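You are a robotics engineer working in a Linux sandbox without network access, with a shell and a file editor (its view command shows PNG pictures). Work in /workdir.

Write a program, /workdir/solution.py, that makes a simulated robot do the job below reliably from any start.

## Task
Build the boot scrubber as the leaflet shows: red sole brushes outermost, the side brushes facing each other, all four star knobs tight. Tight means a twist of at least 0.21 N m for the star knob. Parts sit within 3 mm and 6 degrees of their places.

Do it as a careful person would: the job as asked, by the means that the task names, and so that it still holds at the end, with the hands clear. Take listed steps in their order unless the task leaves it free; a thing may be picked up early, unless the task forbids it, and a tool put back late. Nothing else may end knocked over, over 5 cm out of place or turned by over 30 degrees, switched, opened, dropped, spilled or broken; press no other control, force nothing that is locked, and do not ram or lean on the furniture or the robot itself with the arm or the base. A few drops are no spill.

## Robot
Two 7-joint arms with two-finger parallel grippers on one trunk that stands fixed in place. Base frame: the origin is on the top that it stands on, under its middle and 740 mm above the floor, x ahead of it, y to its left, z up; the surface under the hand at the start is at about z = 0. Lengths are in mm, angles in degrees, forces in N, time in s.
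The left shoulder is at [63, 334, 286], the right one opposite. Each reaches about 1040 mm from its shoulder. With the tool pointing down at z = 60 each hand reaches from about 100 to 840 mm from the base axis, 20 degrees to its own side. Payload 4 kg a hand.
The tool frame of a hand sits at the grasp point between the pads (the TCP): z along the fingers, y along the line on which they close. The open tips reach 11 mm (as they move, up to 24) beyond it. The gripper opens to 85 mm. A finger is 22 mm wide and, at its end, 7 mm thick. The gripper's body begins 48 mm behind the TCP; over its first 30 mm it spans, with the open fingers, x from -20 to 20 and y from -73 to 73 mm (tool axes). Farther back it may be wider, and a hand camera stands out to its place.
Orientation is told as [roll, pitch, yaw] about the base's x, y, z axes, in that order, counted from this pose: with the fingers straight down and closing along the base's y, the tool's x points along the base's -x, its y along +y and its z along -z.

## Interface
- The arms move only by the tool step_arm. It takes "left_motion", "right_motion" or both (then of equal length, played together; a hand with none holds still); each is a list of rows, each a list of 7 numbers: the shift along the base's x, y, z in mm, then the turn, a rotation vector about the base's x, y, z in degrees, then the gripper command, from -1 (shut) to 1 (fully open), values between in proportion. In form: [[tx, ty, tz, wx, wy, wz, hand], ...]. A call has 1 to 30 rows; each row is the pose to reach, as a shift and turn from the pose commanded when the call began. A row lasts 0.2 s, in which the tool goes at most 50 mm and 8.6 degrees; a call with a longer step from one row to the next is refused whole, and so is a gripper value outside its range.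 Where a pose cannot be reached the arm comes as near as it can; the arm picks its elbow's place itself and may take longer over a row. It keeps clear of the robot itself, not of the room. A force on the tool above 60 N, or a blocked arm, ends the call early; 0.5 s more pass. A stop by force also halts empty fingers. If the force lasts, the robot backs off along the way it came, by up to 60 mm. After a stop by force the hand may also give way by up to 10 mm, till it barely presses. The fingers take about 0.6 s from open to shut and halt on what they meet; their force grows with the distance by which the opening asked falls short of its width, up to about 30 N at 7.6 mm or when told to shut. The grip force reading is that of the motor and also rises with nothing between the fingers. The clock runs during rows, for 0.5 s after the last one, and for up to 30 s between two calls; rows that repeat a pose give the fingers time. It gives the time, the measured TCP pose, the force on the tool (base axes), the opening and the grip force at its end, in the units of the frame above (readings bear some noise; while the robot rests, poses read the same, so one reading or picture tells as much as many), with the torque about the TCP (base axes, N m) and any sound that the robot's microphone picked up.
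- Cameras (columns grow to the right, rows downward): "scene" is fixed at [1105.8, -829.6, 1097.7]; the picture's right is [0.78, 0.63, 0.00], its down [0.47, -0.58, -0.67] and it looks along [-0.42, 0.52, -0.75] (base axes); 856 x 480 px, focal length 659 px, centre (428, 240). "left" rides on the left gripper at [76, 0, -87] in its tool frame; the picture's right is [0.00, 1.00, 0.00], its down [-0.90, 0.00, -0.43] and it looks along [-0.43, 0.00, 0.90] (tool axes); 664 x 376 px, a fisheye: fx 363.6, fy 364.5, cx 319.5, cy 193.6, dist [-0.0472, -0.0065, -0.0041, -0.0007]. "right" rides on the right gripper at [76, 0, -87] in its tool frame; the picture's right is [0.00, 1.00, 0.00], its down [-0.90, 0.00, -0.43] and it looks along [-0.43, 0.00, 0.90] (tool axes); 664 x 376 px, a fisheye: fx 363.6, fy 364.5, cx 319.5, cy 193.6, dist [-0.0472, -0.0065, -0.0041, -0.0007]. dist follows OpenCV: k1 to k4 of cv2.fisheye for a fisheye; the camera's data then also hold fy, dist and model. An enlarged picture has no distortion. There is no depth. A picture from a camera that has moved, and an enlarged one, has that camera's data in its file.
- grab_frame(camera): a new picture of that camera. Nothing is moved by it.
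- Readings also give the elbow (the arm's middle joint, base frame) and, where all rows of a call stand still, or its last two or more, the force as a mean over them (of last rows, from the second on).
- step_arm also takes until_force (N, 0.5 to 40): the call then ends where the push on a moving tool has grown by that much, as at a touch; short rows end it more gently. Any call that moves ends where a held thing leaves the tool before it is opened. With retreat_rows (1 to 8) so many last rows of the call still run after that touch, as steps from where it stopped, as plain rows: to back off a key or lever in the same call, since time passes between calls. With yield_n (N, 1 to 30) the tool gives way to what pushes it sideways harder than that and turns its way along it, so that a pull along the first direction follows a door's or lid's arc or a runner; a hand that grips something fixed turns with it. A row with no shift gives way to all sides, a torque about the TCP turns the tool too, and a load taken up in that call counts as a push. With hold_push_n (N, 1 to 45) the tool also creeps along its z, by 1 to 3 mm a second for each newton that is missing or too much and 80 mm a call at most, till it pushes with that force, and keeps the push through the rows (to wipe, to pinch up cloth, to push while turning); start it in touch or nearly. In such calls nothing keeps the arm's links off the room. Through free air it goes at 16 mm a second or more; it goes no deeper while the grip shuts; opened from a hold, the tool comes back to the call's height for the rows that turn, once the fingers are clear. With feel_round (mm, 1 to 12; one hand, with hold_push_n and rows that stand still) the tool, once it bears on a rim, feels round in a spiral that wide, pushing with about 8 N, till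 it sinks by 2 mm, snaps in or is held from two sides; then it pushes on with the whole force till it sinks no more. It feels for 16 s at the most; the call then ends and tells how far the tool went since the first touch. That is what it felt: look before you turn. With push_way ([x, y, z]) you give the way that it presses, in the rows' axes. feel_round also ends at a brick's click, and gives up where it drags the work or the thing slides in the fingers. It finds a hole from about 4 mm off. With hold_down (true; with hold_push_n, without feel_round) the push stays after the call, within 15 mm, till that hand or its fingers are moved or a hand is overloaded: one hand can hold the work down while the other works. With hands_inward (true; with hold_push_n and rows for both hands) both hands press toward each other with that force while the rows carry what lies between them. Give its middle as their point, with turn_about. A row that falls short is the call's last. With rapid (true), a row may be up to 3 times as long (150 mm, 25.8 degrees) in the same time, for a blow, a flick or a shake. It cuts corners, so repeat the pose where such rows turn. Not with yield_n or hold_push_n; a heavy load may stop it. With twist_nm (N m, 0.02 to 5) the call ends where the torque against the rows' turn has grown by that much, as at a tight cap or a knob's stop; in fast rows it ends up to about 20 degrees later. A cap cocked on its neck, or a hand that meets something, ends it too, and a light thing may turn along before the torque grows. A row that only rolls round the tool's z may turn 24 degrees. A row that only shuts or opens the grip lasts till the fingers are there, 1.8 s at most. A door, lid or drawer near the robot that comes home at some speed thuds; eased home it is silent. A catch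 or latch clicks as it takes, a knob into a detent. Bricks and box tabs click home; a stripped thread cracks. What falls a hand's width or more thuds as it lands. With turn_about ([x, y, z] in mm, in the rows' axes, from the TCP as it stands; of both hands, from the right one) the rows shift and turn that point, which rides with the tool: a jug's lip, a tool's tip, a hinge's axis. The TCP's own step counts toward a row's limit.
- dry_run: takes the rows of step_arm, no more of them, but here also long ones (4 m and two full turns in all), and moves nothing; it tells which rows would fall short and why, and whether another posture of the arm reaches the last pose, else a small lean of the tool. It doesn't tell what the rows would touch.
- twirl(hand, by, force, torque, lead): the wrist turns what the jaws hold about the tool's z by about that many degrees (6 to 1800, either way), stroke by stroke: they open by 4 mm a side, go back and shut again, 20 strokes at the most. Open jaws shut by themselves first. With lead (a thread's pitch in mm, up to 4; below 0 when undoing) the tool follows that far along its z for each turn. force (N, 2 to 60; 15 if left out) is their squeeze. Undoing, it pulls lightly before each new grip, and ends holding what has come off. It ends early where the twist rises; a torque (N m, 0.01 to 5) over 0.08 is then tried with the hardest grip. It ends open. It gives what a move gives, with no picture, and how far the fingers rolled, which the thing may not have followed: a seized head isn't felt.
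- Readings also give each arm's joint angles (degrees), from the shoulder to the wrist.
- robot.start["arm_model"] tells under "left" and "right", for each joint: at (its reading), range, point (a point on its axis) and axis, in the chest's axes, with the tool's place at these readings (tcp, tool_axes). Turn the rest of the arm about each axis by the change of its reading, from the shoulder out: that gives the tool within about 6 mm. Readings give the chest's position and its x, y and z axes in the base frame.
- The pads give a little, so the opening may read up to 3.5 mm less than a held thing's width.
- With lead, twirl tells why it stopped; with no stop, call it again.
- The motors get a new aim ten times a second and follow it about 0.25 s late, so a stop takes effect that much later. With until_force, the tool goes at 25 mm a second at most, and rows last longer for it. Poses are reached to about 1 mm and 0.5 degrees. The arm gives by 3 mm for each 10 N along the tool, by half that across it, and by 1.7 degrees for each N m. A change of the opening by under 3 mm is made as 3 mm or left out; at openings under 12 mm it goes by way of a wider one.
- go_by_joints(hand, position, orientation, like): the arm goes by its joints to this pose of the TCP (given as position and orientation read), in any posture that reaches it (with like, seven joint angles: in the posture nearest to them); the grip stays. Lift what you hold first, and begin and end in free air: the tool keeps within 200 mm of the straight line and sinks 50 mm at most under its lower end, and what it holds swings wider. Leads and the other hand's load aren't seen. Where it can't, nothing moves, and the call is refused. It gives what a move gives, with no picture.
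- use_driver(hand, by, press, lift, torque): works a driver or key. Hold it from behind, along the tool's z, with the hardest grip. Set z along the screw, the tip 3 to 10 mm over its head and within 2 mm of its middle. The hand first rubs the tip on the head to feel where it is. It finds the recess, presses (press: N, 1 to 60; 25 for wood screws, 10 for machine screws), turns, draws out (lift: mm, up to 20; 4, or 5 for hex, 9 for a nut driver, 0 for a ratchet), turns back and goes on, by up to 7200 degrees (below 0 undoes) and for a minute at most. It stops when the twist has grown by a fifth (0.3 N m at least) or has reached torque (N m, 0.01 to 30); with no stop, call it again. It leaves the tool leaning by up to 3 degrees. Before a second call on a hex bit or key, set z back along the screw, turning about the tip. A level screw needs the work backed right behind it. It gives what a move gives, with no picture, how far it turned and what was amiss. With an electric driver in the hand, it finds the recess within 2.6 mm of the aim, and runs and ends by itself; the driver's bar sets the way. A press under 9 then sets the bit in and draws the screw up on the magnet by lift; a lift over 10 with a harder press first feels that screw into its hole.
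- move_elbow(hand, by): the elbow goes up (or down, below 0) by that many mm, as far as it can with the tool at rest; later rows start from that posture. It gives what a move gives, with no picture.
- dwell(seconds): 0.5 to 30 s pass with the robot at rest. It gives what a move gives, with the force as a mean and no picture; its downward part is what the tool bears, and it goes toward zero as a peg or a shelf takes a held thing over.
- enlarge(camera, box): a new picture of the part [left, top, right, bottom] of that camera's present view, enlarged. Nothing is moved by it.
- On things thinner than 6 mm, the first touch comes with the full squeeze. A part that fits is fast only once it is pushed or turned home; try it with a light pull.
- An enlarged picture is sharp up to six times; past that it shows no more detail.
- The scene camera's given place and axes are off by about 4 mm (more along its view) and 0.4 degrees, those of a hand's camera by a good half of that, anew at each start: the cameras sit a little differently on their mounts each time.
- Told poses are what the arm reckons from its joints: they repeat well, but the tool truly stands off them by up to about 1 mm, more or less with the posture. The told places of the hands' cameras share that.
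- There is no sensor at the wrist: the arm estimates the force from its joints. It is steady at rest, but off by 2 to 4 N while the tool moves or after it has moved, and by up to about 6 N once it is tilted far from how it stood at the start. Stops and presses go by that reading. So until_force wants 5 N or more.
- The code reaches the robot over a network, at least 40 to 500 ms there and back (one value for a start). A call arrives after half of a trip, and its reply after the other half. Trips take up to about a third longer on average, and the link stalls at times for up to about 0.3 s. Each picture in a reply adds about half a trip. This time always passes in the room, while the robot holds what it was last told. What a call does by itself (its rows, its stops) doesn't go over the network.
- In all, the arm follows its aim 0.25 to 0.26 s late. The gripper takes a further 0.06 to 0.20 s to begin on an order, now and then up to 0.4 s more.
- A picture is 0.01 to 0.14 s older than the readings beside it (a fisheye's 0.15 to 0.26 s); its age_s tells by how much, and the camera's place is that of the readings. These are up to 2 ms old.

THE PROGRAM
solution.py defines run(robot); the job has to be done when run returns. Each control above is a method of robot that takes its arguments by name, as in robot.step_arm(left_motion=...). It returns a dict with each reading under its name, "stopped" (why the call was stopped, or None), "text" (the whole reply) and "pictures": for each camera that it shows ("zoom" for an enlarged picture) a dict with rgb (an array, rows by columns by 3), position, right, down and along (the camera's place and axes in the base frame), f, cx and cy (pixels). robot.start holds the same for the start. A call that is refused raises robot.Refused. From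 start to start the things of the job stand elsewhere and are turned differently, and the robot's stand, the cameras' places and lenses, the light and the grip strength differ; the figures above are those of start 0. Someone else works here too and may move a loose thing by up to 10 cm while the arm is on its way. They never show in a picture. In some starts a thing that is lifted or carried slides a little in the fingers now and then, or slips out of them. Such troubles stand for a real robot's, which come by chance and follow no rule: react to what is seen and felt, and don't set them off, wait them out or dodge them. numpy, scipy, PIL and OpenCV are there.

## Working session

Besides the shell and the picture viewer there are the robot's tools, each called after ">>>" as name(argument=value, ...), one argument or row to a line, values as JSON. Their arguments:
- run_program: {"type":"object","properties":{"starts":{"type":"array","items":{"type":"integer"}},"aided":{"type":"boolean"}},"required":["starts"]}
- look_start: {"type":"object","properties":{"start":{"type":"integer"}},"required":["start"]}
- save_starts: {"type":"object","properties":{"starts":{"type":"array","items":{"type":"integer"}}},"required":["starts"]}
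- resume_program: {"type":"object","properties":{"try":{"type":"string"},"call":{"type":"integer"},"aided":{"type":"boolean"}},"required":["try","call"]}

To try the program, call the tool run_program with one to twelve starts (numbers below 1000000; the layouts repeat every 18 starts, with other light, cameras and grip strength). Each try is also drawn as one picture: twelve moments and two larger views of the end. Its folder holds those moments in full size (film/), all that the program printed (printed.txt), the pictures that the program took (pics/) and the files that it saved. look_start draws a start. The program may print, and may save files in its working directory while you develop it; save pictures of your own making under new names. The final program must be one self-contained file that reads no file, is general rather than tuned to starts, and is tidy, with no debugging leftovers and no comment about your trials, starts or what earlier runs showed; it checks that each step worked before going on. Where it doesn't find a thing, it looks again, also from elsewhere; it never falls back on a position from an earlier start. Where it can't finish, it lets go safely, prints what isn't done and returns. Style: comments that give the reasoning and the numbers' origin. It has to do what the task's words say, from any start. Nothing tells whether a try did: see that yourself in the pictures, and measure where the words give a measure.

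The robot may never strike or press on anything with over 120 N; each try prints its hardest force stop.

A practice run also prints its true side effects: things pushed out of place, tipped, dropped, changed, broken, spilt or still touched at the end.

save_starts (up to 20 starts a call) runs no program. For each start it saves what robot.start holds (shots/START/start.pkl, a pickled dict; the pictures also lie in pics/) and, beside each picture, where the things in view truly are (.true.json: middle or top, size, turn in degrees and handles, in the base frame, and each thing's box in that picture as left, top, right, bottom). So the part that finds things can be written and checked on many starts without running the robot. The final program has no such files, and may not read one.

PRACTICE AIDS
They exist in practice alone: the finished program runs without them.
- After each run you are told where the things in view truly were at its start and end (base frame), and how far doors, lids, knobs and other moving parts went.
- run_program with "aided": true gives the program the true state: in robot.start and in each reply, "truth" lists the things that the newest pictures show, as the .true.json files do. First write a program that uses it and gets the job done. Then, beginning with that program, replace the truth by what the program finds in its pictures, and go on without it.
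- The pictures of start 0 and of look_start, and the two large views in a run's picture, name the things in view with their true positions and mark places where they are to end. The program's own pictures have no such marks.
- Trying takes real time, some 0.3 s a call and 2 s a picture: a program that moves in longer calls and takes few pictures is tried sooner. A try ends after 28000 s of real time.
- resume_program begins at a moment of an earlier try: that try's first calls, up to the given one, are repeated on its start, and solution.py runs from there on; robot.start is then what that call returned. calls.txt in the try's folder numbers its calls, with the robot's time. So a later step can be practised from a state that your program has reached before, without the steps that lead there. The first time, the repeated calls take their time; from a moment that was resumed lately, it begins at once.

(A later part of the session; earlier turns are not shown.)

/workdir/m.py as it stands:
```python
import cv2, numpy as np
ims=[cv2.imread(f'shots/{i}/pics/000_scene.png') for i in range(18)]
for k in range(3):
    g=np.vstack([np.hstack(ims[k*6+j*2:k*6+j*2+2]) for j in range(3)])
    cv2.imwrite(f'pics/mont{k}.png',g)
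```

View /workdir/runs/042_start128/film.png

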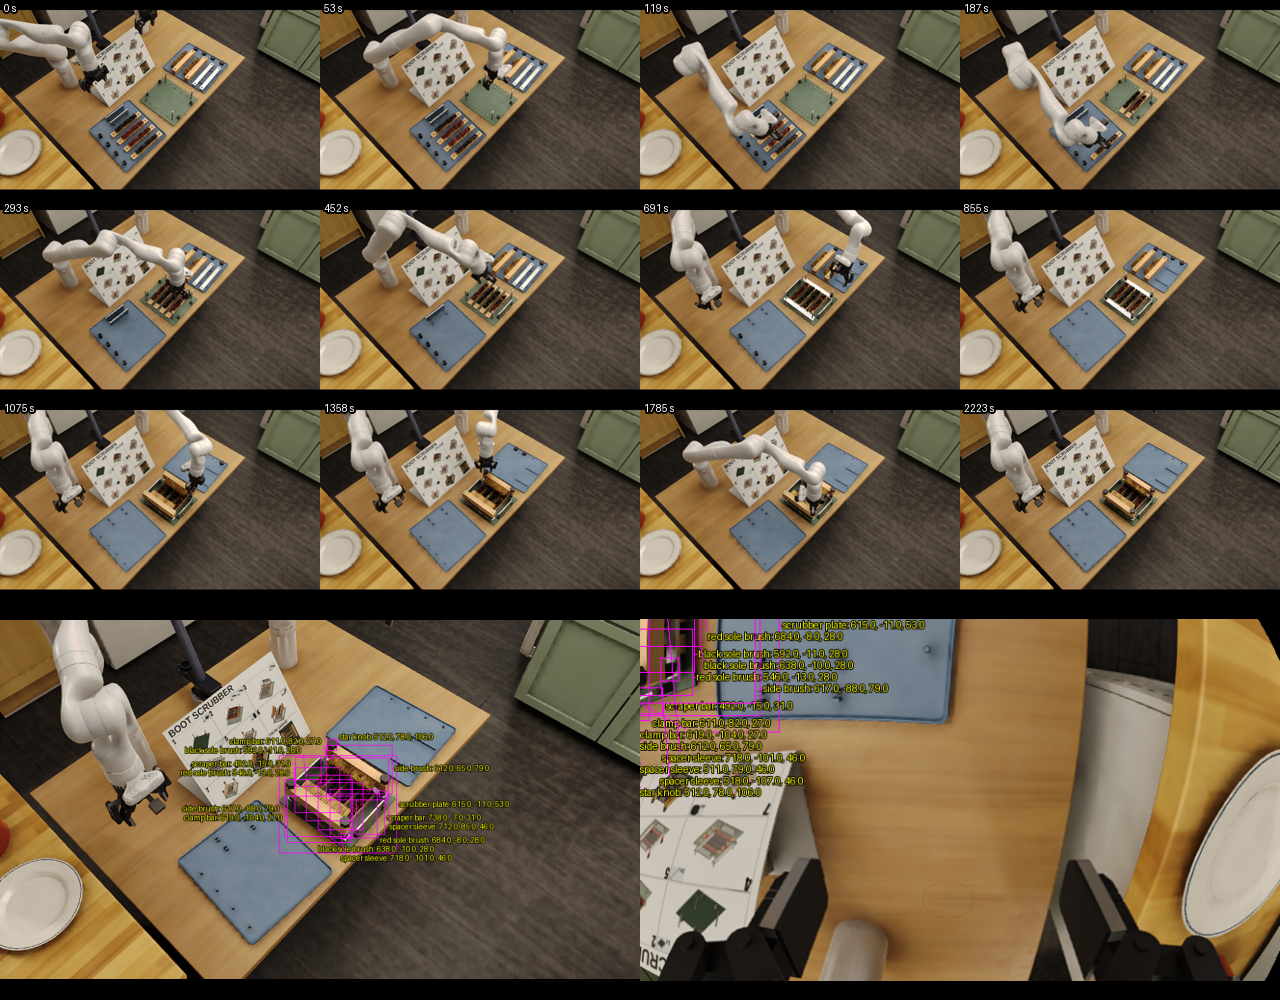

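```bash
cd /workdir && cp solution.py keep/solution_042.py && rm -rf src_042 && cp -r src src_042 && cat dev/ends.py && ls runs/042_start128/film && tail -5 runs/042_start128/printed.txt; grep -c twirl runs/042_start128/calls.txt runs/042_start146/calls.txt
```

```text
import sys,glob,cv2,numpy as np
ims=[]
for d in sorted(glob.glob(f'/workdir/runs/{sys.argv[1]}_*')):
    im=cv2.imread(sorted(glob.glob(d+'/film/11_*.png'))[0]); im0=cv2.imread(sorted(glob.glob(d+'/film/00_*.png'))[0]).astype(int)
    b,g,r=im0[...,0],im0[...,1],im0[...,2]
    m=((g>r*0.98)&(g>b*1.12)&(np.abs(im.astype(int)-im0).sum(2)>70)).astype(np.uint8)
    m=cv2.blur(m.astype(np.float32),(81,61)); y,x=np.unravel_index(m.argmax(),m.shape)
    x=int(np.clip(x,100,im.shape[1]-100)); y=int(np.clip(y-12,80,im.shape[0]-80))
    c=cv2.resize(im[y-80:y+80,x-100:x+100],None,fx=2,fy=2,interpolation=cv2.INTER_CUBIC)
    cv2.putText(c,d.split('start')[1],(5,22),0,.8,(0,255,255),2); ims.append(c)
while len(ims)%4: ims.append(0*ims[0])
cv2.imwrite('/workdir/pics/ends.png',np.vstack([np.hstack(ims[j:j+4]) for j in range(0,len(ims),4)]))
00_0s.png
01_53s.png
02_119s.png
03_187s.png
04_293s.png
05_452s.png
06_691s.png
07_855s.png
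08_1075s.png
09_1358s.png
10_1785s.png
11_2223s.png
Part 5 of 18: the scraper bar isn't to be seen as it was taken.
Part 6 of 18: the scraper bar doesn't go in.
Part 6 of 18: the scraper bar doesn't go in.
Part 17 of 18: the right hand ended 260 mm short (stopped in row 4 (right hand): the held thing left the tool; the commanded pose is now the measured one).
The boot scrubber is built.
runs/042_start128/calls.txt:19
runs/042_start146/calls.txt:19
```

>>> run_program(
  starts=[136,137,138,139,140,141,142,143,144,145,147,148],
)

```text
start 136: the program ran to its end; ended at 2352 s after 1156 calls; force stops 0; side effects: none; picture: runs/043_start136/film.png
truly, at the start (base frame, mm): scrubber plate middle [511.0, -23.0, 53.0], turned 91.0 degrees; red sole brush middle [549.0, -301.0, 24.0], turned 87.0 degrees; black sole brush middle [607.0, -304.0, 24.0], turned 87.0 degrees; black sole brush middle [414.0, -291.0, 24.0], turned -92.0 degrees; red sole brush middle [491.0, -298.0, 24.0], turned 87.0 degrees; scraper bar middle [377.0, -295.0, 27.0], turned 87.0 degrees; clamp bar middle [626.0, 263.0, 17.0], turned 88.0 degrees; side brush middle [496.0, 267.0, 23.0], turned 88.0 degrees; scraper bar middle [337.0, -293.0, 27.0], turned 87.0 degrees; clamp bar middle [572.0, 265.0, 17.0], turned 88.0 degrees; side brush middle [396.0, 270.0, 23.0], turned 88.0 degrees; spacer sleeve middle [592.0, -454.0, 20.0], turned 87.0 degrees; spacer sleeve middle [522.0, -450.0, 20.0], turned 87.0 degrees; spacer sleeve middle [452.0, -446.0, 20.0], turned 87.0 degrees; spacer sleeve middle [382.0, -443.0, 20.0], turned 87.0 degrees; star knob middle [620.0, 421.0, 14.0], turned 88.0 degrees
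truly, at the end (base frame, mm): scrubber plate middle [511.0, -23.0, 53.0], turned 91.0 degrees; red sole brush middle [580.0, -22.0, 28.0], turned 91.0 degrees; black sole brush middle [488.0, -22.0, 28.0], turned 91.0 degrees; black sole brush middle [534.0, -22.0, 28.0], turned -89.0 degrees; red sole brush middle [442.0, -23.0, 28.0], turned 91.0 degrees; scraper bar middle [634.0, -21.0, 31.0], turned 91.0 degrees; clamp bar middle [626.0, 263.0, 17.0], turned 88.0 degrees; side brush middle [496.0, 267.0, 23.0], turned 88.0 degrees; scraper bar middle [352.0, -252.0, 17.0], turned 88.0 degrees; clamp bar middle [572.0, 265.0, 17.0], turned 88.0 degrees; side brush middle [396.0, 270.0, 23.0], turned 88.0 degrees; spacer sleeve middle [582.0, -448.0, 20.0], turned 88.0 degrees; spacer sleeve middle [512.0, -446.0, 20.0], turned 88.0 degrees; spacer sleeve middle [442.0, -444.0, 20.0], turned 88.0 degrees; spacer sleeve middle [372.0, -442.0, 20.0], turned 89.0 degrees; star knob middle [620.0, 421.0, 14.0], turned 88.0 degrees
Part 6 of 18: the right hand ended 169 mm short (stopped in row 7 (right hand): the held thing left the tool; the commanded pose is now the measured one).
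Part 6 of 18: no scraper bar is to be had.
Part 6 of 18: no scraper bar is to be had.
Part 6 of 18: the fingers shut to 17 mm, not on the fallen scraper bar.
Part 6 of 18: the fingers shut to 17 mm, not on the fallen scraper bar.
Part 6 of 18: the fingers shut to 18 mm, not on the fallen scraper bar.
Part 6 of 18: the fingers shut to 18 mm, not on the fallen scraper bar.
Part 6 of 18: no scraper bar is to be had.
Part 6 of 18: no scraper bar is to be had.
Part 6 of 18: no scraper bar is to be had.
Stopped: the scraper bar couldn't be fitted.
Not done: scraper bar, clamp bar, clamp bar, spacer sleeve, spacer sleeve, spacer sleeve, spacer sleeve, side brush, side brush, star knob, star knob, star knob, star knob.

start 137: the program ran to its end; ended at 2354 s after 1028 calls; force stops 0; side effects: none; picture: runs/043_start137/film.png
truly, at the start (base frame, mm): scrubber plate middle [513.0, 34.0, 53.0], turned 92.0 degrees; red sole brush middle [558.0, -238.0, 24.0], turned 90.0 degrees; black sole brush middle [616.0, -238.0, 24.0], turned 90.0 degrees; black sole brush middle [442.0, -238.0, 24.0], turned 90.0 degrees; red sole brush middle [500.0, -238.0, 24.0], turned 90.0 degrees; scraper bar middle [386.0, -241.0, 27.0], turned 90.0 degrees; clamp bar middle [620.0, 324.0, 17.0], turned 91.0 degrees; side brush middle [490.0, 322.0, 23.0], turned 91.0 degrees; scraper bar middle [346.0, -241.0, 27.0], turned 90.0 degrees; clamp bar middle [566.0, 323.0, 17.0], turned 91.0 degrees; side brush middle [390.0, 320.0, 23.0], turned 91.0 degrees; spacer sleeve middle [609.0, -388.0, 20.0], turned 90.0 degrees; spacer sleeve middle [539.0, -388.0, 20.0], turned 90.0 degrees; spacer sleeve middle [469.0, -388.0, 20.0], turned 90.0 degrees; spacer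 sleeve middle [399.0, -388.0, 20.0], turned 90.0 degrees; star knob middle [607.0, 482.0, 14.0], turned 91.0 degrees
truly, at the end (base frame, mm): scrubber plate middle [513.0, 34.0, 53.0], turned 92.0 degrees; red sole brush middle [444.0, 32.0, 28.0], turned 92.0 degrees; black sole brush middle [490.0, 34.0, 28.0], turned 92.0 degrees; black sole brush middle [536.0, 35.0, 28.0], turned 92.0 degrees; red sole brush middle [581.0, 37.0, 28.0], turned 92.0 degrees; scraper bar middle [636.0, 38.0, 31.0], turned 92.0 degrees; clamp bar middle [511.0, 126.0, 27.0], turned -178.0 degrees; side brush middle [516.0, -43.0, 79.0], turned 2.0 degrees; scraper bar middle [390.0, 30.0, 31.0], turned 92.0 degrees; clamp bar middle [517.0, -59.0, 27.0], turned -179.0 degrees; side brush middle [511.0, 111.0, 79.0], turned -178.0 degrees; spacer sleeve middle [416.0, -61.0, 46.0], turned 35.0 degrees; spacer sleeve middle [616.0, -55.0, 46.0], turned 23.0 degrees; spacer sleeve middle [410.0, 124.0, 46.0], turned 50.0 degrees; spacer sleeve middle [610.0, 130.0, 46.0], turned 37.0 degrees; star knob middle [410.0, 124.0, 106.0], turned -63.0 degrees
Part 5 of 18: the scraper bar has slid in the fingers.
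Part 14 of 18: the left hand ended 169 mm short (stopped in row 5 (left hand): the held thing left the tool; the commanded pose is now the measured one).
Part 14 of 18: the side brush doesn't go in.
The boot scrubber is built.

start 138: the program ran to its end; ended at 1895 s after 790 calls; force stops 0; side effects: none; picture: runs/043_start138/film.png
truly, at the start (base frame, mm): scrubber plate middle [524.0, -17.0, 53.0], turned 90.0 degrees; red sole brush middle [541.0, -292.0, 24.0], turned 91.0 degrees; black sole brush middle [599.0, -291.0, 24.0], turned 91.0 degrees; black sole brush middle [425.0, -294.0, 24.0], turned 91.0 degrees; red sole brush middle [483.0, -293.0, 24.0], turned 91.0 degrees; scraper bar middle [369.0, -297.0, 27.0], turned 91.0 degrees; clamp bar middle [610.0, 292.0, 17.0], turned 94.0 degrees; side brush middle [480.0, 282.0, 23.0], turned 94.0 degrees; scraper bar middle [329.0, -298.0, 27.0], turned 91.0 degrees; clamp bar middle [556.0, 287.0, 17.0], turned 94.0 degrees; side brush middle [381.0, 274.0, 23.0], turned 94.0 degrees; spacer sleeve middle [594.0, -441.0, 20.0], turned 91.0 degrees; spacer sleeve middle [524.0, -442.0, 20.0], turned 91.0 degrees; spacer sleeve middle [454.0, -443.0, 20.0], turned 91.0 degrees; spacer sleeve middle [384.0, -444.0, 20.0], turned 91.0 degrees; star knob middle [588.0, 448.0, 14.0], turned 94.0 degrees
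truly, at the end (base frame, mm): scrubber plate middle [523.0, -17.0, 53.0], turned 90.0 degrees; red sole brush middle [593.0, -16.0, 28.0], turned 90.0 degrees; black sole brush middle [547.0, -17.0, 28.0], turned 90.0 degrees; black sole brush middle [501.0, -16.0, 28.0], turned 90.0 degrees; red sole brush middle [455.0, -17.0, 28.0], turned 90.0 degrees; scraper bar middle [401.0, -17.0, 31.0], turned 90.0 degrees; clamp bar middle [524.0, 76.0, 27.0], turned 180.0 degrees; side brush middle [523.0, -93.0, 79.0], turned 0.0 degrees; scraper bar middle [646.0, -17.0, 31.0], turned 90.0 degrees; clamp bar middle [524.0, -110.0, 27.0], turned 180.0 degrees; side brush middle [524.0, 60.0, 79.0], turned 180.0 degrees; spacer sleeve middle [624.0, 77.0, 46.0], turned 33.0 degrees; spacer sleeve middle [424.0, 76.0, 46.0], turned 49.0 degrees; spacer sleeve middle [624.0, -110.0, 46.0], turned 22.0 degrees; spacer sleeve middle [424.0, -110.0, 46.0], turned 32.0 degrees; star knob middle [623.0, -110.0, 106.0], turned 137.0 degrees
The boot scrubber is built.

start 139: the program ran to its end; ended at 1980 s after 779 calls; force stops 0; side effects: none; picture: runs/043_start139/film.png
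truly, at the start (base frame, mm): scrubber plate middle [570.0, -53.0, 53.0], turned 89.0 degrees; red sole brush middle [615.0, -317.0, 24.0], turned 91.0 degrees; black sole brush middle [673.0, -315.0, 24.0], turned 91.0 degrees; black sole brush middle [499.0, -320.0, 24.0], turned 91.0 degrees; red sole brush middle [557.0, -318.0, 24.0], turned 91.0 degrees; scraper bar middle [443.0, -324.0, 27.0], turned 91.0 degrees; clamp bar middle [674.0, 239.0, 17.0], turned 93.0 degrees; side brush middle [545.0, 232.0, 23.0], turned 93.0 degrees; scraper bar middle [403.0, -325.0, 27.0], turned 91.0 degrees; clamp bar middle [621.0, 236.0, 17.0], turned 93.0 degrees; side brush middle [445.0, 227.0, 23.0], turned 93.0 degrees; spacer sleeve middle [670.0, -465.0, 20.0], turned 91.0 degrees; spacer sleeve middle [600.0, -467.0, 20.0], turned 91.0 degrees; spacer sleeve middle [530.0, -469.0, 20.0], turned 91.0 degrees; spacer sleeve middle [460.0, -471.0, 20.0], turned 91.0 degrees; star knob middle [656.0, 396.0, 14.0], turned 93.0 degrees
truly, at the end (base frame, mm): scrubber plate middle [570.0, -53.0, 53.0], turned 89.0 degrees; red sole brush middle [501.0, -52.0, 28.0], turned 89.0 degrees; black sole brush middle [547.0, -52.0, 28.0], turned 89.0 degrees; black sole brush middle [593.0, -54.0, 28.0], turned 89.0 degrees; red sole brush middle [638.0, -54.0, 28.0], turned 89.0 degrees; scraper bar middle [693.0, -54.0, 31.0], turned 89.0 degrees; clamp bar middle [571.0, 40.0, 27.0], turned 179.0 degrees; side brush middle [569.0, -130.0, 79.0], turned -1.0 degrees; scraper bar middle [447.0, -51.0, 31.0], turned 89.0 degrees; clamp bar middle [570.0, -146.0, 27.0], turned 179.0 degrees; side brush middle [571.0, 24.0, 79.0], turned 179.0 degrees; spacer sleeve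 middle [671.0, 38.0, 46.0], turned 35.0 degrees; spacer sleeve middle [471.0, 40.0, 46.0], turned 46.0 degrees; spacer sleeve middle [669.0, -148.0, 46.0], turned 20.0 degrees; spacer sleeve middle [469.0, -146.0, 46.0], turned 28.0 degrees; star knob middle [671.0, 39.0, 106.0], turned -169.0 degrees
The boot scrubber is built.

start 140: the program ran to its end; ended at 1841 s after 809 calls; force stops 0; side effects: none; picture: runs/043_start140/film.png
truly, at the start (base frame, mm): scrubber plate middle [504.0, 50.0, 53.0], turned 89.0 degrees; red sole brush middle [555.0, -255.0, 24.0], turned 92.0 degrees; black sole brush middle [613.0, -253.0, 24.0], turned 92.0 degrees; black sole brush middle [439.0, -259.0, 24.0], turned 92.0 degrees; red sole brush middle [497.0, -257.0, 24.0], turned 92.0 degrees; scraper bar middle [383.0, -264.0, 27.0], turned 92.0 degrees; clamp bar middle [612.0, 329.0, 17.0], turned 90.0 degrees; side brush middle [482.0, 329.0, 23.0], turned 90.0 degrees; scraper bar middle [343.0, -266.0, 27.0], turned 92.0 degrees; clamp bar middle [558.0, 329.0, 17.0], turned 90.0 degrees; side brush middle [382.0, 329.0, 23.0], turned 90.0 degrees; spacer sleeve middle [612.0, -403.0, 20.0], turned 92.0 degrees; spacer sleeve middle [542.0, -405.0, 20.0], turned 92.0 degrees; spacer sleeve middle [472.0, -408.0, 20.0], turned 92.0 degrees; spacer sleeve middle [402.0, -411.0, 20.0], turned 92.0 degrees; star knob middle [602.0, 487.0, 14.0], turned 90.0 degrees
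truly, at the end (base frame, mm): scrubber plate middle [504.0, 50.0, 53.0], turned 89.0 degrees; red sole brush middle [436.0, 51.0, 28.0], turned 89.0 degrees; black sole brush middle [481.0, 51.0, 28.0], turned 89.0 degrees; black sole brush middle [527.0, 50.0, 28.0], turned 89.0 degrees; red sole brush middle [573.0, 49.0, 28.0], turned 89.0 degrees; scraper bar middle [382.0, 52.0, 31.0], turned 89.0 degrees; clamp bar middle [503.0, -43.0, 27.0], turned 179.0 degrees; side brush middle [503.0, -27.0, 79.0], turned -1.0 degrees; scraper bar middle [628.0, 47.0, 31.0], turned 89.0 degrees; clamp bar middle [507.0, 142.0, 27.0], turned 179.0 degrees; side brush middle [506.0, 127.0, 79.0], turned 179.0 degrees; spacer sleeve middle [606.0, 141.0, 46.0], turned 46.0 degrees; spacer sleeve middle [406.0, 145.0, 46.0], turned 59.0 degrees; spacer sleeve middle [603.0, -45.0, 46.0], turned 32.0 degrees; spacer sleeve middle [403.0, -42.0, 46.0], turned 45.0 degrees; star knob middle [403.0, -41.0, 106.0], turned -94.0 degrees
The boot scrubber is built.

start 141: the program ran to its end; ended at 1762 s after 764 calls; force stops 0; side effects: none; picture: runs/043_start141/film.png
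truly, at the start (base frame, mm): scrubber plate middle [559.0, -12.0, 53.0], turned 88.0 degrees; red sole brush middle [592.0, -285.0, 24.0], turned 87.0 degrees; black sole brush middle [650.0, -288.0, 24.0], turned 87.0 degrees; black sole brush middle [476.0, -279.0, 24.0], turned 87.0 degrees; red sole brush middle [534.0, -282.0, 24.0], turned 87.0 degrees; scraper bar middle [420.0, -280.0, 27.0], turned 87.0 degrees; clamp bar middle [658.0, 260.0, 17.0], turned 90.0 degrees; side brush middle [528.0, 260.0, 23.0], turned 90.0 degrees; scraper bar middle [380.0, -278.0, 27.0], turned 87.0 degrees; clamp bar middle [604.0, 260.0, 17.0], turned 90.0 degrees; side brush middle [428.0, 260.0, 23.0], turned 90.0 degrees; spacer sleeve middle [636.0, -437.0, 20.0], turned 87.0 degrees; spacer sleeve middle [566.0, -434.0, 20.0], turned 87.0 degrees; spacer sleeve middle [496.0, -431.0, 20.0], turned 87.0 degrees; spacer sleeve middle [426.0, -427.0, 20.0], turned 87.0 degrees; star knob middle [648.0, 418.0, 14.0], turned 90.0 degrees
truly, at the end (base frame, mm): scrubber plate middle [559.0, -12.0, 53.0], turned 88.0 degrees; red sole brush middle [490.0, -9.0, 28.0], turned 88.0 degrees; black sole brush middle [536.0, -11.0, 28.0], turned 88.0 degrees; black sole brush middle [582.0, -14.0, 28.0], turned 88.0 degrees; red sole brush middle [628.0, -15.0, 28.0], turned 88.0 degrees; scraper bar middle [682.0, -16.0, 31.0], turned 88.0 degrees; clamp bar middle [562.0, 81.0, 27.0], turned 178.0 degrees; side brush middle [562.0, 65.0, 79.0], turned 178.0 degrees; scraper bar middle [436.0, -8.0, 31.0], turned 88.0 degrees; clamp bar middle [557.0, -106.0, 27.0], turned 178.0 degrees; side brush middle [557.0, -89.0, 79.0], turned -2.0 degrees; spacer sleeve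 middle [457.0, -102.0, 46.0], turned 28.0 degrees; spacer sleeve middle [662.0, 77.0, 46.0], turned 33.0 degrees; spacer sleeve middle [462.0, 84.0, 46.0], turned 44.0 degrees; spacer sleeve middle [656.0, -109.0, 46.0], turned 20.0 degrees; star knob middle [662.0, 78.0, 106.0], turned -169.0 degrees
The boot scrubber is built.

start 142: the program ran to its end; ended at 1804 s after 757 calls; force stops 0; side effects: none; picture: runs/043_start142/film.png
truly, at the start (base frame, mm): scrubber plate middle [513.0, -9.0, 53.0], turned 85.0 degrees; red sole brush middle [561.0, -311.0, 24.0], turned 87.0 degrees; black sole brush middle [619.0, -314.0, 24.0], turned 87.0 degrees; black sole brush middle [445.0, -305.0, 24.0], turned 87.0 degrees; red sole brush middle [503.0, -308.0, 24.0], turned 87.0 degrees; scraper bar middle [389.0, -305.0, 27.0], turned 87.0 degrees; clamp bar middle [616.0, 265.0, 17.0], turned 91.0 degrees; side brush middle [486.0, 263.0, 23.0], turned 91.0 degrees; scraper bar middle [349.0, -303.0, 27.0], turned 87.0 degrees; clamp bar middle [562.0, 264.0, 17.0], turned 91.0 degrees; side brush middle [386.0, 261.0, 23.0], turned 91.0 degrees; spacer sleeve middle [604.0, -463.0, 20.0], turned 87.0 degrees; spacer sleeve middle [534.0, -460.0, 20.0], turned 87.0 degrees; spacer sleeve middle [464.0, -456.0, 20.0], turned 87.0 degrees; spacer sleeve middle [394.0, -453.0, 20.0], turned 87.0 degrees; star knob middle [603.0, 423.0, 14.0], turned 91.0 degrees
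truly, at the end (base frame, mm): scrubber plate middle [513.0, -9.0, 53.0], turned 85.0 degrees; red sole brush middle [445.0, -3.0, 28.0], turned 85.0 degrees; black sole brush middle [490.0, -6.0, 28.0], turned 85.0 degrees; black sole brush middle [536.0, -10.0, 28.0], turned 85.0 degrees; red sole brush middle [582.0, -14.0, 28.0], turned 85.0 degrees; scraper bar middle [391.0, 2.0, 31.0], turned 85.0 degrees; clamp bar middle [521.0, 84.0, 27.0], turned 175.0 degrees; side brush middle [520.0, 68.0, 79.0], turned 175.0 degrees; scraper bar middle [636.0, -19.0, 31.0], turned 85.0 degrees; clamp bar middle [505.0, -101.0, 27.0], turned 175.0 degrees; side brush middle [507.0, -85.0, 79.0], turned -5.0 degrees; spacer sleeve middle [406.0, -93.0, 46.0], turned 37.0 degrees; spacer sleeve middle [605.0, -110.0, 46.0], turned 26.0 degrees; spacer sleeve middle [422.0, 92.0, 46.0], turned 53.0 degrees; spacer sleeve middle [621.0, 75.0, 46.0], turned 39.0 degrees; star knob middle [621.0, 75.0, 106.0], turned -171.0 degrees
The boot scrubber is built.

start 143: the program ran to its end; ended at 2133 s after 916 calls; force stops 0; side effects: none; picture: runs/043_start143/film.png
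truly, at the start (base frame, mm): scrubber plate middle [576.0, -8.0, 53.0], turned 86.0 degrees; red sole brush middle [653.0, -287.0, 24.0], turned 90.0 degrees; black sole brush middle [711.0, -287.0, 24.0], turned 90.0 degrees; black sole brush middle [537.0, -288.0, 24.0], turned 90.0 degrees; red sole brush middle [595.0, -288.0, 24.0], turned 90.0 degrees; scraper bar middle [481.0, -292.0, 27.0], turned 90.0 degrees; clamp bar middle [719.0, 274.0, 17.0], turned 92.0 degrees; side brush middle [589.0, 269.0, 23.0], turned 92.0 degrees; scraper bar middle [441.0, -292.0, 27.0], turned 90.0 degrees; clamp bar middle [665.0, 272.0, 17.0], turned 92.0 degrees; side brush middle [489.0, 265.0, 23.0], turned 92.0 degrees; spacer sleeve middle [705.0, -437.0, 20.0], turned 90.0 degrees; spacer sleeve middle [635.0, -437.0, 20.0], turned 90.0 degrees; spacer sleeve middle [565.0, -438.0, 20.0], turned 90.0 degrees; spacer sleeve middle [495.0, -439.0, 20.0], turned 90.0 degrees; star knob middle [702.0, 432.0, 14.0], turned 92.0 degrees
truly, at the end (base frame, mm): scrubber plate middle [575.0, -9.0, 53.0], turned 86.0 degrees; red sole brush middle [506.0, -5.0, 28.0], turned 87.0 degrees; black sole brush middle [553.0, -7.0, 28.0], turned 86.0 degrees; black sole brush middle [599.0, -10.0, 28.0], turned 86.0 degrees; red sole brush middle [645.0, -13.0, 28.0], turned 86.0 degrees; scraper bar middle [452.0, 0.0, 31.0], turned 86.0 degrees; clamp bar middle [581.0, 84.0, 27.0], turned 176.0 degrees; side brush middle [570.0, -85.0, 79.0], turned -4.0 degrees; scraper bar middle [698.0, -17.0, 31.0], turned 86.0 degrees; clamp bar middle [570.0, -102.0, 27.0], turned 176.0 degrees; side brush middle [580.0, 68.0, 79.0], turned 176.0 degrees; spacer sleeve middle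 [470.0, -95.0, 46.0], turned 37.0 degrees; spacer sleeve middle [669.0, -108.0, 46.0], turned 25.0 degrees; spacer sleeve middle [482.0, 90.0, 46.0], turned 50.0 degrees; spacer sleeve middle [681.0, 77.0, 46.0], turned 37.0 degrees; star knob middle [469.0, -95.0, 106.0], turned -56.0 degrees
Part 18 of 18: the plate isn't where it was.
Part 18 of 18: the plate isn't where it was.
The boot scrubber is built.

start 144: the program ran to its end; ended at 2142 s after 783 calls; force stops 0; side effects: none; picture: runs/043_start144/film.png
truly, at the start (base frame, mm): scrubber plate middle [537.0, -67.0, 53.0], turned 91.0 degrees; red sole brush middle [588.0, -330.0, 24.0], turned 91.0 degrees; black sole brush middle [646.0, -330.0, 24.0], turned 91.0 degrees; black sole brush middle [472.0, -331.0, 24.0], turned 91.0 degrees; red sole brush middle [530.0, -331.0, 24.0], turned 91.0 degrees; scraper bar middle [416.0, -335.0, 27.0], turned 91.0 degrees; clamp bar middle [658.0, 210.0, 17.0], turned 90.0 degrees; side brush middle [528.0, 210.0, 23.0], turned 90.0 degrees; scraper bar middle [376.0, -335.0, 27.0], turned 91.0 degrees; clamp bar middle [604.0, 210.0, 17.0], turned 90.0 degrees; side brush middle [428.0, 210.0, 23.0], turned 90.0 degrees; spacer sleeve middle [641.0, -480.0, 20.0], turned 91.0 degrees; spacer sleeve middle [571.0, -480.0, 20.0], turned 91.0 degrees; spacer sleeve middle [501.0, -481.0, 20.0], turned 91.0 degrees; spacer sleeve middle [431.0, -482.0, 20.0], turned 91.0 degrees; star knob middle [648.0, 368.0, 14.0], turned 90.0 degrees
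truly, at the end (base frame, mm): scrubber plate middle [537.0, -66.0, 53.0], turned 91.0 degrees; red sole brush middle [469.0, -67.0, 28.0], turned 91.0 degrees; black sole brush middle [515.0, -66.0, 28.0], turned 90.0 degrees; black sole brush middle [561.0, -66.0, 28.0], turned 90.0 degrees; red sole brush middle [606.0, -66.0, 28.0], turned 91.0 degrees; scraper bar middle [660.0, -65.0, 31.0], turned 90.0 degrees; clamp bar middle [536.0, 26.0, 27.0], turned -179.0 degrees; side brush middle [538.0, -143.0, 79.0], turned 1.0 degrees; scraper bar middle [414.0, -68.0, 31.0], turned 91.0 degrees; clamp bar middle [539.0, -160.0, 27.0], turned -179.0 degrees; side brush middle [536.0, 10.0, 79.0], turned -179.0 degrees; spacer sleeve middle [636.0, 27.0, 46.0], turned 32.0 degrees; spacer sleeve middle [437.0, 26.0, 47.0], turned 20.0 degrees; spacer sleeve middle [639.0, -158.0, 46.0], turned 16.0 degrees; spacer sleeve middle [439.0, -160.0, 46.0], turned 24.0 degrees; star knob middle [438.0, -160.0, 106.0], turned -113.0 degrees
The boot scrubber is built.

start 145: the program ran to its end; ended at 1875 s after 747 calls; force stops 0; side effects: none; picture: runs/043_start145/film.png
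truly, at the start (base frame, mm): scrubber plate middle [496.0, -4.0, 53.0], turned 92.0 degrees; red sole brush middle [539.0, -279.0, 24.0], turned 89.0 degrees; black sole brush middle [597.0, -280.0, 24.0], turned 89.0 degrees; black sole brush middle [423.0, -278.0, 24.0], turned 89.0 degrees; red sole brush middle [481.0, -279.0, 24.0], turned 89.0 degrees; scraper bar middle [367.0, -280.0, 27.0], turned 89.0 degrees; clamp bar middle [608.0, 260.0, 17.0], turned 90.0 degrees; side brush middle [478.0, 260.0, 23.0], turned 90.0 degrees; scraper bar middle [327.0, -280.0, 27.0], turned 89.0 degrees; clamp bar middle [554.0, 260.0, 17.0], turned 90.0 degrees; side brush middle [378.0, 260.0, 23.0], turned 90.0 degrees; spacer sleeve middle [588.0, -430.0, 20.0], turned 89.0 degrees; spacer sleeve middle [518.0, -429.0, 20.0], turned 89.0 degrees; spacer sleeve middle [448.0, -428.0, 20.0], turned 89.0 degrees; spacer sleeve middle [378.0, -427.0, 20.0], turned 89.0 degrees; star knob middle [598.0, 418.0, 14.0], turned 90.0 degrees
truly, at the end (base frame, mm): scrubber plate middle [496.0, -4.0, 53.0], turned 92.0 degrees; red sole brush middle [427.0, -7.0, 28.0], turned 92.0 degrees; black sole brush middle [473.0, -6.0, 28.0], turned 92.0 degrees; black sole brush middle [519.0, -4.0, 28.0], turned 92.0 degrees; red sole brush middle [565.0, -2.0, 28.0], turned 92.0 degrees; scraper bar middle [619.0, 0.0, 31.0], turned 92.0 degrees; clamp bar middle [493.0, 88.0, 27.0], turned -178.0 degrees; side brush middle [499.0, -81.0, 79.0], turned 2.0 degrees; scraper bar middle [372.0, -8.0, 31.0], turned 92.0 degrees; clamp bar middle [500.0, -98.0, 27.0], turned -178.0 degrees; side brush middle [493.0, 72.0, 79.0], turned -178.0 degrees; spacer sleeve middle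 [593.0, 92.0, 46.0], turned 34.0 degrees; spacer sleeve middle [392.0, 86.0, 46.0], turned 48.0 degrees; spacer sleeve middle [599.0, -94.0, 46.0], turned 19.0 degrees; spacer sleeve middle [400.0, -101.0, 46.0], turned 30.0 degrees; star knob middle [599.0, -94.0, 106.0], turned -129.0 degrees
The boot scrubber is built.

start 147: the program ran to its end; ended at 2114 s after 861 calls; force stops 0; side effects: none; picture: runs/043_start147/film.png
truly, at the start (base frame, mm): scrubber plate middle [570.0, 40.0, 53.0], turned 91.0 degrees; red sole brush middle [607.0, -259.0, 24.0], turned 89.0 degrees; black sole brush middle [665.0, -260.0, 24.0], turned 89.0 degrees; black sole brush middle [491.0, -257.0, 24.0], turned 89.0 degrees; red sole brush middle [549.0, -258.0, 24.0], turned 89.0 degrees; scraper bar middle [435.0, -259.0, 27.0], turned 89.0 degrees; clamp bar middle [670.0, 336.0, 17.0], turned 91.0 degrees; side brush middle [540.0, 334.0, 23.0], turned 91.0 degrees; scraper bar middle [395.0, -258.0, 27.0], turned 89.0 degrees; clamp bar middle [616.0, 335.0, 17.0], turned 91.0 degrees; side brush middle [440.0, 333.0, 23.0], turned 91.0 degrees; spacer sleeve middle [655.0, -410.0, 20.0], turned 89.0 degrees; spacer sleeve middle [585.0, -409.0, 20.0], turned 89.0 degrees; spacer sleeve middle [515.0, -407.0, 20.0], turned 89.0 degrees; spacer sleeve middle [445.0, -406.0, 20.0], turned 89.0 degrees; star knob middle [657.0, 494.0, 14.0], turned 91.0 degrees
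truly, at the end (base frame, mm): scrubber plate middle [570.0, 40.0, 53.0], turned 91.0 degrees; red sole brush middle [639.0, 40.0, 28.0], turned 90.0 degrees; black sole brush middle [547.0, 40.0, 28.0], turned 91.0 degrees; black sole brush middle [593.0, 41.0, 28.0], turned 91.0 degrees; red sole brush middle [501.0, 39.0, 28.0], turned 91.0 degrees; scraper bar middle [693.0, 41.0, 31.0], turned 91.0 degrees; clamp bar middle [571.0, -54.0, 27.0], turned -180.0 degrees; side brush middle [569.0, 117.0, 79.0], turned -179.0 degrees; scraper bar middle [447.0, 39.0, 31.0], turned 91.0 degrees; clamp bar middle [569.0, 132.0, 27.0], turned -180.0 degrees; side brush middle [571.0, -37.0, 79.0], turned 1.0 degrees; spacer sleeve middle [669.0, 133.0, 46.0], turned 34.0 degrees; spacer sleeve middle [469.0, 132.0, 46.0], turned 46.0 degrees; spacer sleeve middle [670.0, -53.0, 46.0], turned 22.0 degrees; spacer sleeve middle [471.0, -54.0, 46.0], turned 31.0 degrees; star knob middle [669.0, 134.0, 106.0], turned -95.0 degrees
The boot scrubber is built.

start 148: the program ran to its end; ended at 1793 s after 761 calls; force stops 0; side effects: none; picture: runs/043_start148/film.png
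truly, at the start (base frame, mm): scrubber plate middle [490.0, -11.0, 53.0], turned 95.0 degrees; red sole brush middle [541.0, -284.0, 24.0], turned 91.0 degrees; black sole brush middle [599.0, -283.0, 24.0], turned 91.0 degrees; black sole brush middle [425.0, -286.0, 24.0], turned 91.0 degrees; red sole brush middle [483.0, -285.0, 24.0], turned 91.0 degrees; scraper bar middle [369.0, -290.0, 27.0], turned 91.0 degrees; clamp bar middle [618.0, 274.0, 17.0], turned 90.0 degrees; side brush middle [488.0, 273.0, 23.0], turned 90.0 degrees; scraper bar middle [329.0, -290.0, 27.0], turned 91.0 degrees; clamp bar middle [564.0, 274.0, 17.0], turned 90.0 degrees; side brush middle [388.0, 273.0, 23.0], turned 90.0 degrees; spacer sleeve middle [594.0, -433.0, 20.0], turned 91.0 degrees; spacer sleeve middle [524.0, -434.0, 20.0], turned 91.0 degrees; spacer sleeve middle [454.0, -435.0, 20.0], turned 91.0 degrees; spacer sleeve middle [384.0, -436.0, 20.0], turned 91.0 degrees; star knob middle [607.0, 432.0, 14.0], turned 90.0 degrees
truly, at the end (base frame, mm): scrubber plate middle [490.0, -11.0, 53.0], turned 95.0 degrees; red sole brush middle [559.0, -4.0, 28.0], turned 95.0 degrees; black sole brush middle [468.0, -13.0, 28.0], turned 95.0 degrees; black sole brush middle [513.0, -8.0, 28.0], turned 95.0 degrees; red sole brush middle [422.0, -16.0, 28.0], turned 95.0 degrees; scraper bar middle [613.0, 0.0, 31.0], turned 95.0 degrees; clamp bar middle [482.0, 81.0, 27.0], turned -175.0 degrees; side brush middle [497.0, -87.0, 79.0], turned 5.0 degrees; scraper bar middle [368.0, -21.0, 31.0], turned 95.0 degrees; clamp bar middle [499.0, -104.0, 27.0], turned -175.0 degrees; side brush middle [484.0, 66.0, 79.0], turned -175.0 degrees; spacer sleeve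 middle [383.0, 74.0, 46.0], turned 45.0 degrees; spacer sleeve middle [583.0, 91.0, 46.0], turned 33.0 degrees; spacer sleeve middle [598.0, -94.0, 46.0], turned 18.0 degrees; spacer sleeve middle [398.0, -111.0, 46.0], turned 27.0 degrees; star knob middle [399.0, -112.0, 106.0], turned -134.0 degrees
The boot scrubber is built.
```

```bash
cd /workdir && md5sum solution.py keep/solution_042.py && python3 dev/ends.py 043 && cat dev/seq.py dev/m.py && ls runs/043_start136/pics | wc -l && python3 dev/seq.py 043_start136 0 2000 | sed -n 55,130p
```

```text
861e352e2e57a6e5eb5fd1d5c9566ff1  solution.py
861e352e2e57a6e5eb5fd1d5c9566ff1  keep/solution_042.py
exec(open('/workdir/dev/off.py').read())
files=sorted(glob.glob(f'/workdir/runs/{sys.argv[1]}/pics/*zoom.png'),key=lambda f:int(os.path.basename(f).split('_')[0]))
for f in files:
    n=int(os.path.basename(f).split('_')[0])
    if int(sys.argv[2])<n<int(sys.argv[3]):
        s=load(f);h=told_camera(s)@inv(CAMERA);print(n,'(%d,%d,%d y%d l%d)'%(*h[:3,3],heading(h),slant(h)),end='; ')
print()
import sys,cv2,glob,numpy as np
d=sys.argv[1];ims=[]
for n in sys.argv[4:]:
    im=cv2.imread(glob.glob(f'/workdir/runs/{d}/pics/{int(n):03d}_zoom.png')[0]);s=float(sys.argv[3]);im=cv2.resize(im,None,fx=s,fy=s,interpolation=cv2.INTER_AREA);cv2.putText(im,n,(5,22),0,.8,(0,255,255),2);ims.append(im)
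c=int(sys.argv[2])
while len(ims)%c: ims.append(0*ims[0])
cv2.imwrite('/workdir/pics/a.png',np.vstack([np.hstack(ims[j:j+c]) for j in range(0,len(ims),c)]))
468
```

View /workdir/pics/ends.png

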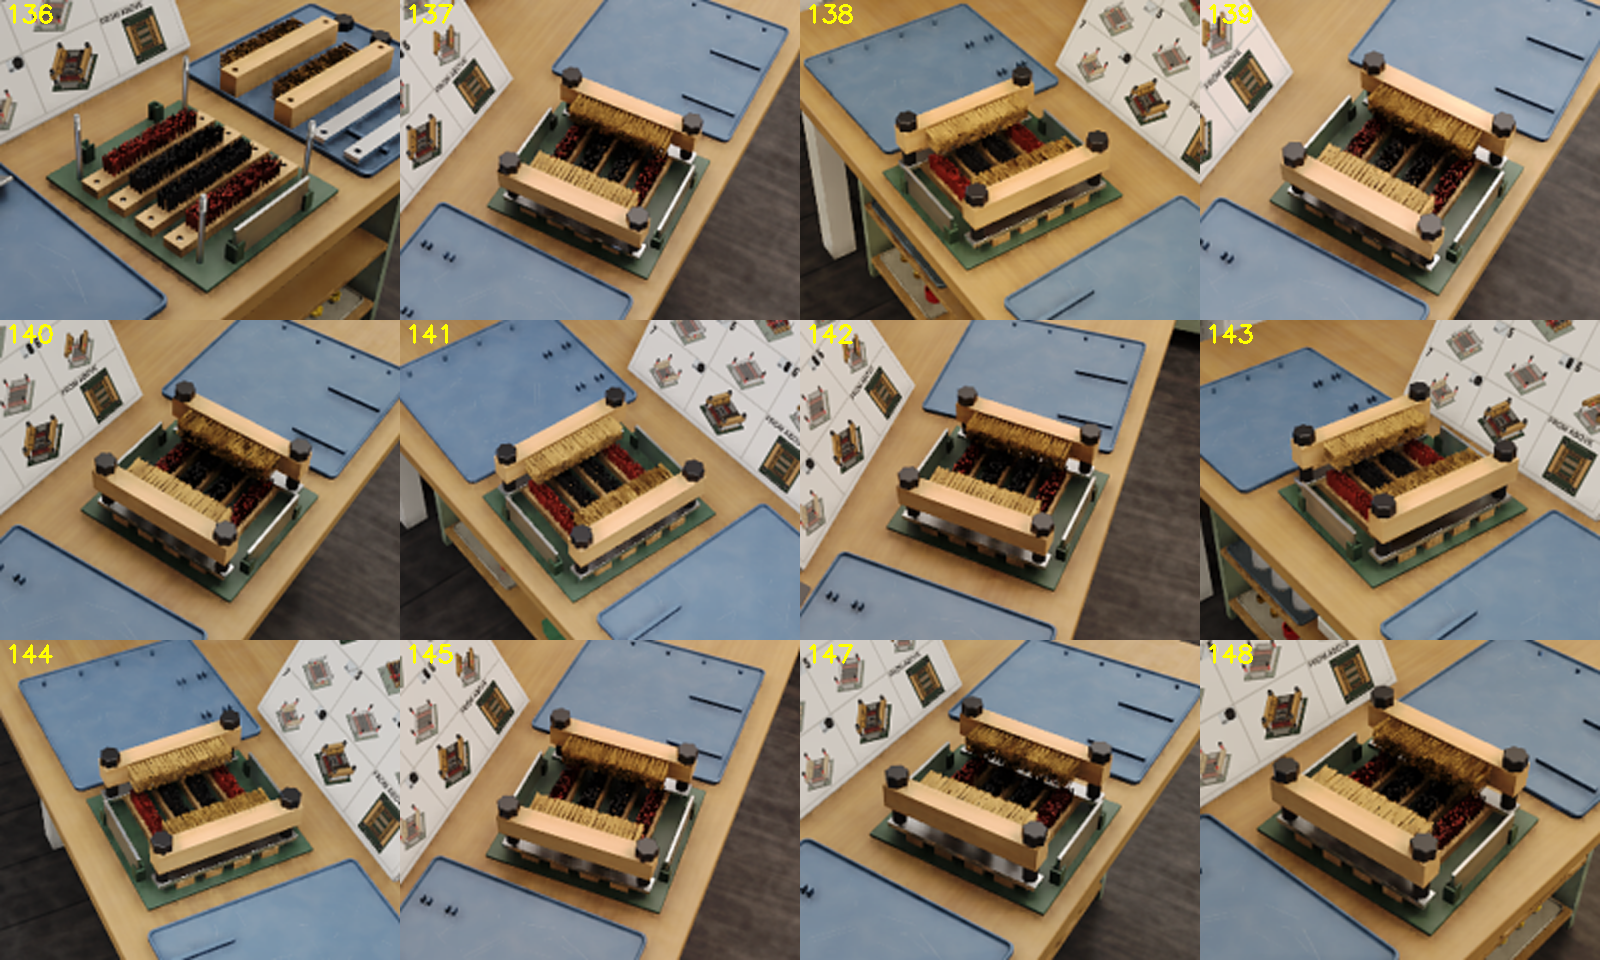

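View /workdir/runs/043_start136/film.png

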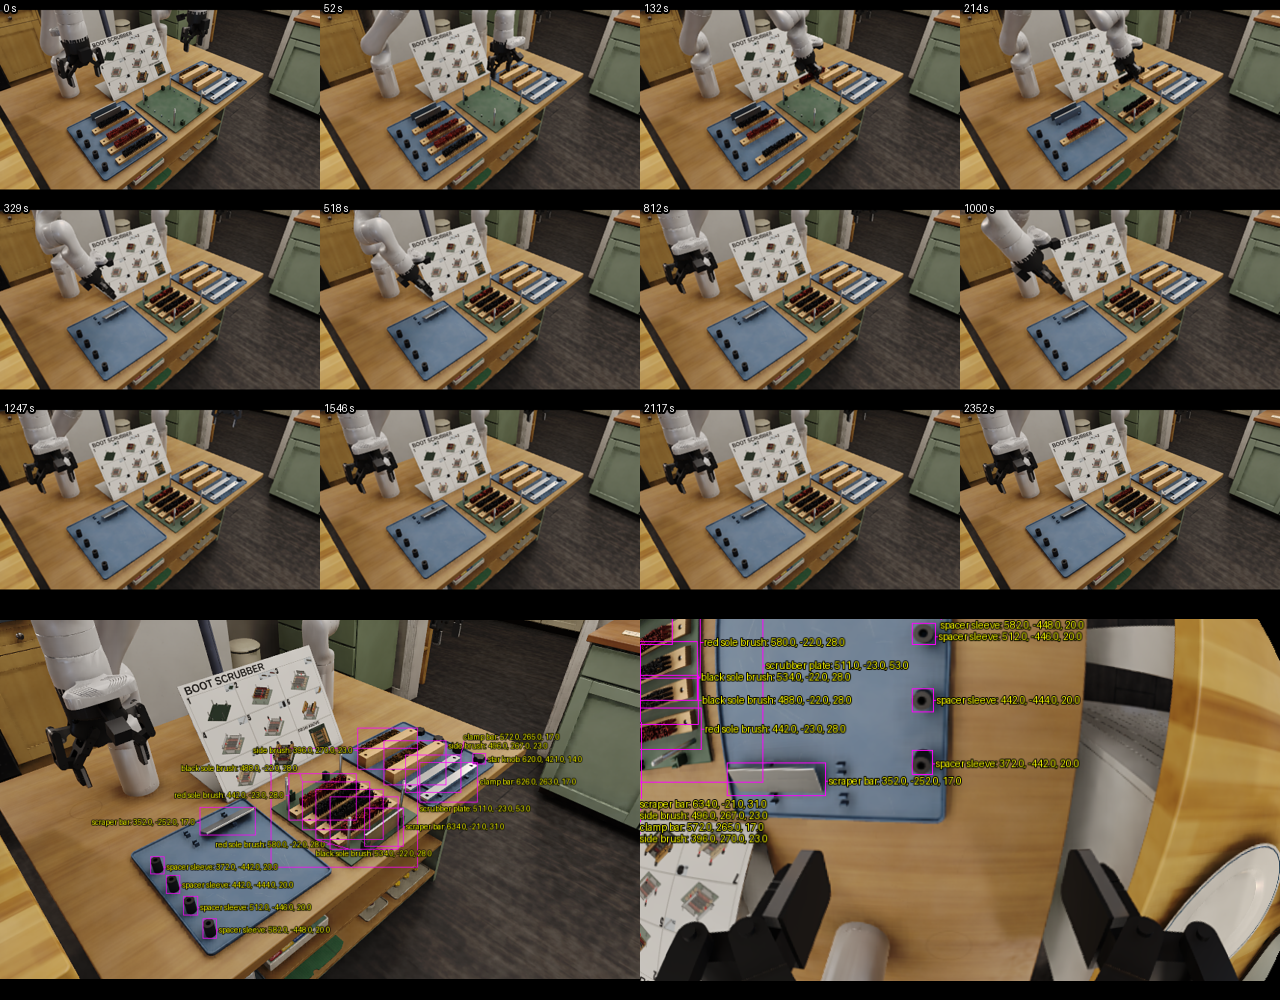

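```bash
cd /workdir && python3 dev/seq.py 043_start136 0 2000 | tr ';' '\n' | sed -n 45,135p | tr '\n' ';'; echo; sed -n 1,3p runs/043_start136/calls.txt; grep -n "hold_push" runs/043_start136/calls.txt | cut -c1-150 | head -20
```

```text
 189 (488,-329,138 y270 l25); 192 (489,-294,86 y266 l25); 196 (489,-295,33 y266 l25); 200 (510,-25,189 y270 l25); 203 (440,-21,64 y270 l25); 207 (442,-20,40 y270 l25); 209 (441,-20,38 y270 l24); 214 (441,-55,141 y269 l25); 217 (375,-327,169 y269 l25); 221 (374,-301,108 y266 l25); 224 (375,-300,49 y266 l25); 228 (510,-24,189 y270 l25); 231 (632,-28,92 y270 l25); 235 (633,-28,66 y270 l25); 237 (633,-28,53 y270 l25); 242 (633,-55,171 y270 l25); 245 (335,-324,169 y270 l25); 249 (335,-298,107 y266 l25); 252 (335,-299,49 y266 l25); 258 (510,-55,268 y269 l25); 262 (387,-56,171 y269 l25); 265 (387,-23,175 y269 l10); 268 (512,-395,308 y270 l25); 272 (387,-286,160 y269 l25); 279 (507,346,309 y90 l25); 287 (510,-56,308 y270 l25); 292 (513,-535,309 y270 l25); 299 (507,485,309 y89 l25); 307 (362,-356,308 y269 l25); 315 (357,305,308 y90 l25); 322 (512,-395,308 y269 l25); 330 (507,346,309 y90 l25); 338 (510,-55,308 y270 l25); 342 (513,-535,308 y269 l25); 350 (506,486,308 y90 l25); 357 (363,-356,308 y270 l25); 361 (364,-284,156 y270 l25); 368 (357,305,309 y90 l25); 376 (509,-55,268 y270 l25); 379 (387,-56,171 y270 l25); 382 (387,-23,175 y269 l10); 385 (513,-395,309 y269 l25); 388 (387,-286,158 y270 l25); 396 (507,346,309 y89 l25); 403 (510,-55,309 y269 l25); 407 (513,-535,308 y269 l25); 415 (505,486,309 y90 l25); 422 (362,-356,309 y270 l25); 430 (357,305,308 y89 l25); 437 (512,-395,309 y270 l25); 444 (507,346,309 y90 l25); 452 (510,-55,308 y270 l25); 456 (514,-535,309 y269 l25); 464 (506,486,308 y90 l25); 471 (362,-356,308 y269 l25); 478 (357,305,309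 y90 l25); 486 (510,-55,268 y269 l25); 489 (387,-56,171 y269 l25); 492 (387,-22,176 y270 l10); 495 (512,-396,308 y270 l25); 498 (386,-287,159 y270 l25); 505 (507,346,308 y90 l25); 513 (510,-55,309 y270 l25); 517 (513,-535,309 y269 l25); 524 (506,486,309 y89 l25); 532 (362,-356,308 y269 l25); 539 (358,305,309 y90 l25); 546 (512,-395,308 y270 l25); 554 (507,346,309 y90 l25); 561 (510,-55,308 y269 l25); 565 (513,-535,309 y269 l25); 573 (506,486,308 y90 l25); 580 (363,-356,308 y269 l25); 583 (365,-284,142 y270 l25); 586 (367,-262,61 y269 l25); 593 (510,-54,269 y269 l25); 596 (387,-56,171 y269 l25); 599 (387,-22,176 y270 l10); 603 (512,-394,308 y269 l25); 606 (384,-286,158 y269 l25); 613 (507,346,309 y89 l25); 620 (510,-55,309 y269 l25); 624 (513,-534,309 y269 l25); 632 (506,487,309 y90 l25); 639 (362,-356,309 y269 l25); 646 (357,306,309 y90 l25); 653 (512,-395,308 y270 l25); 661 (507,346,308 y89 l25); 668 (510,-54,309 y269 l25); 672 (514,-534,309 y269 l25); 679 (506,486,309 y90 l25);
1 1.4 s step_arm
2 10.8 s go_by_joints
3 13.6 s step_arm
```

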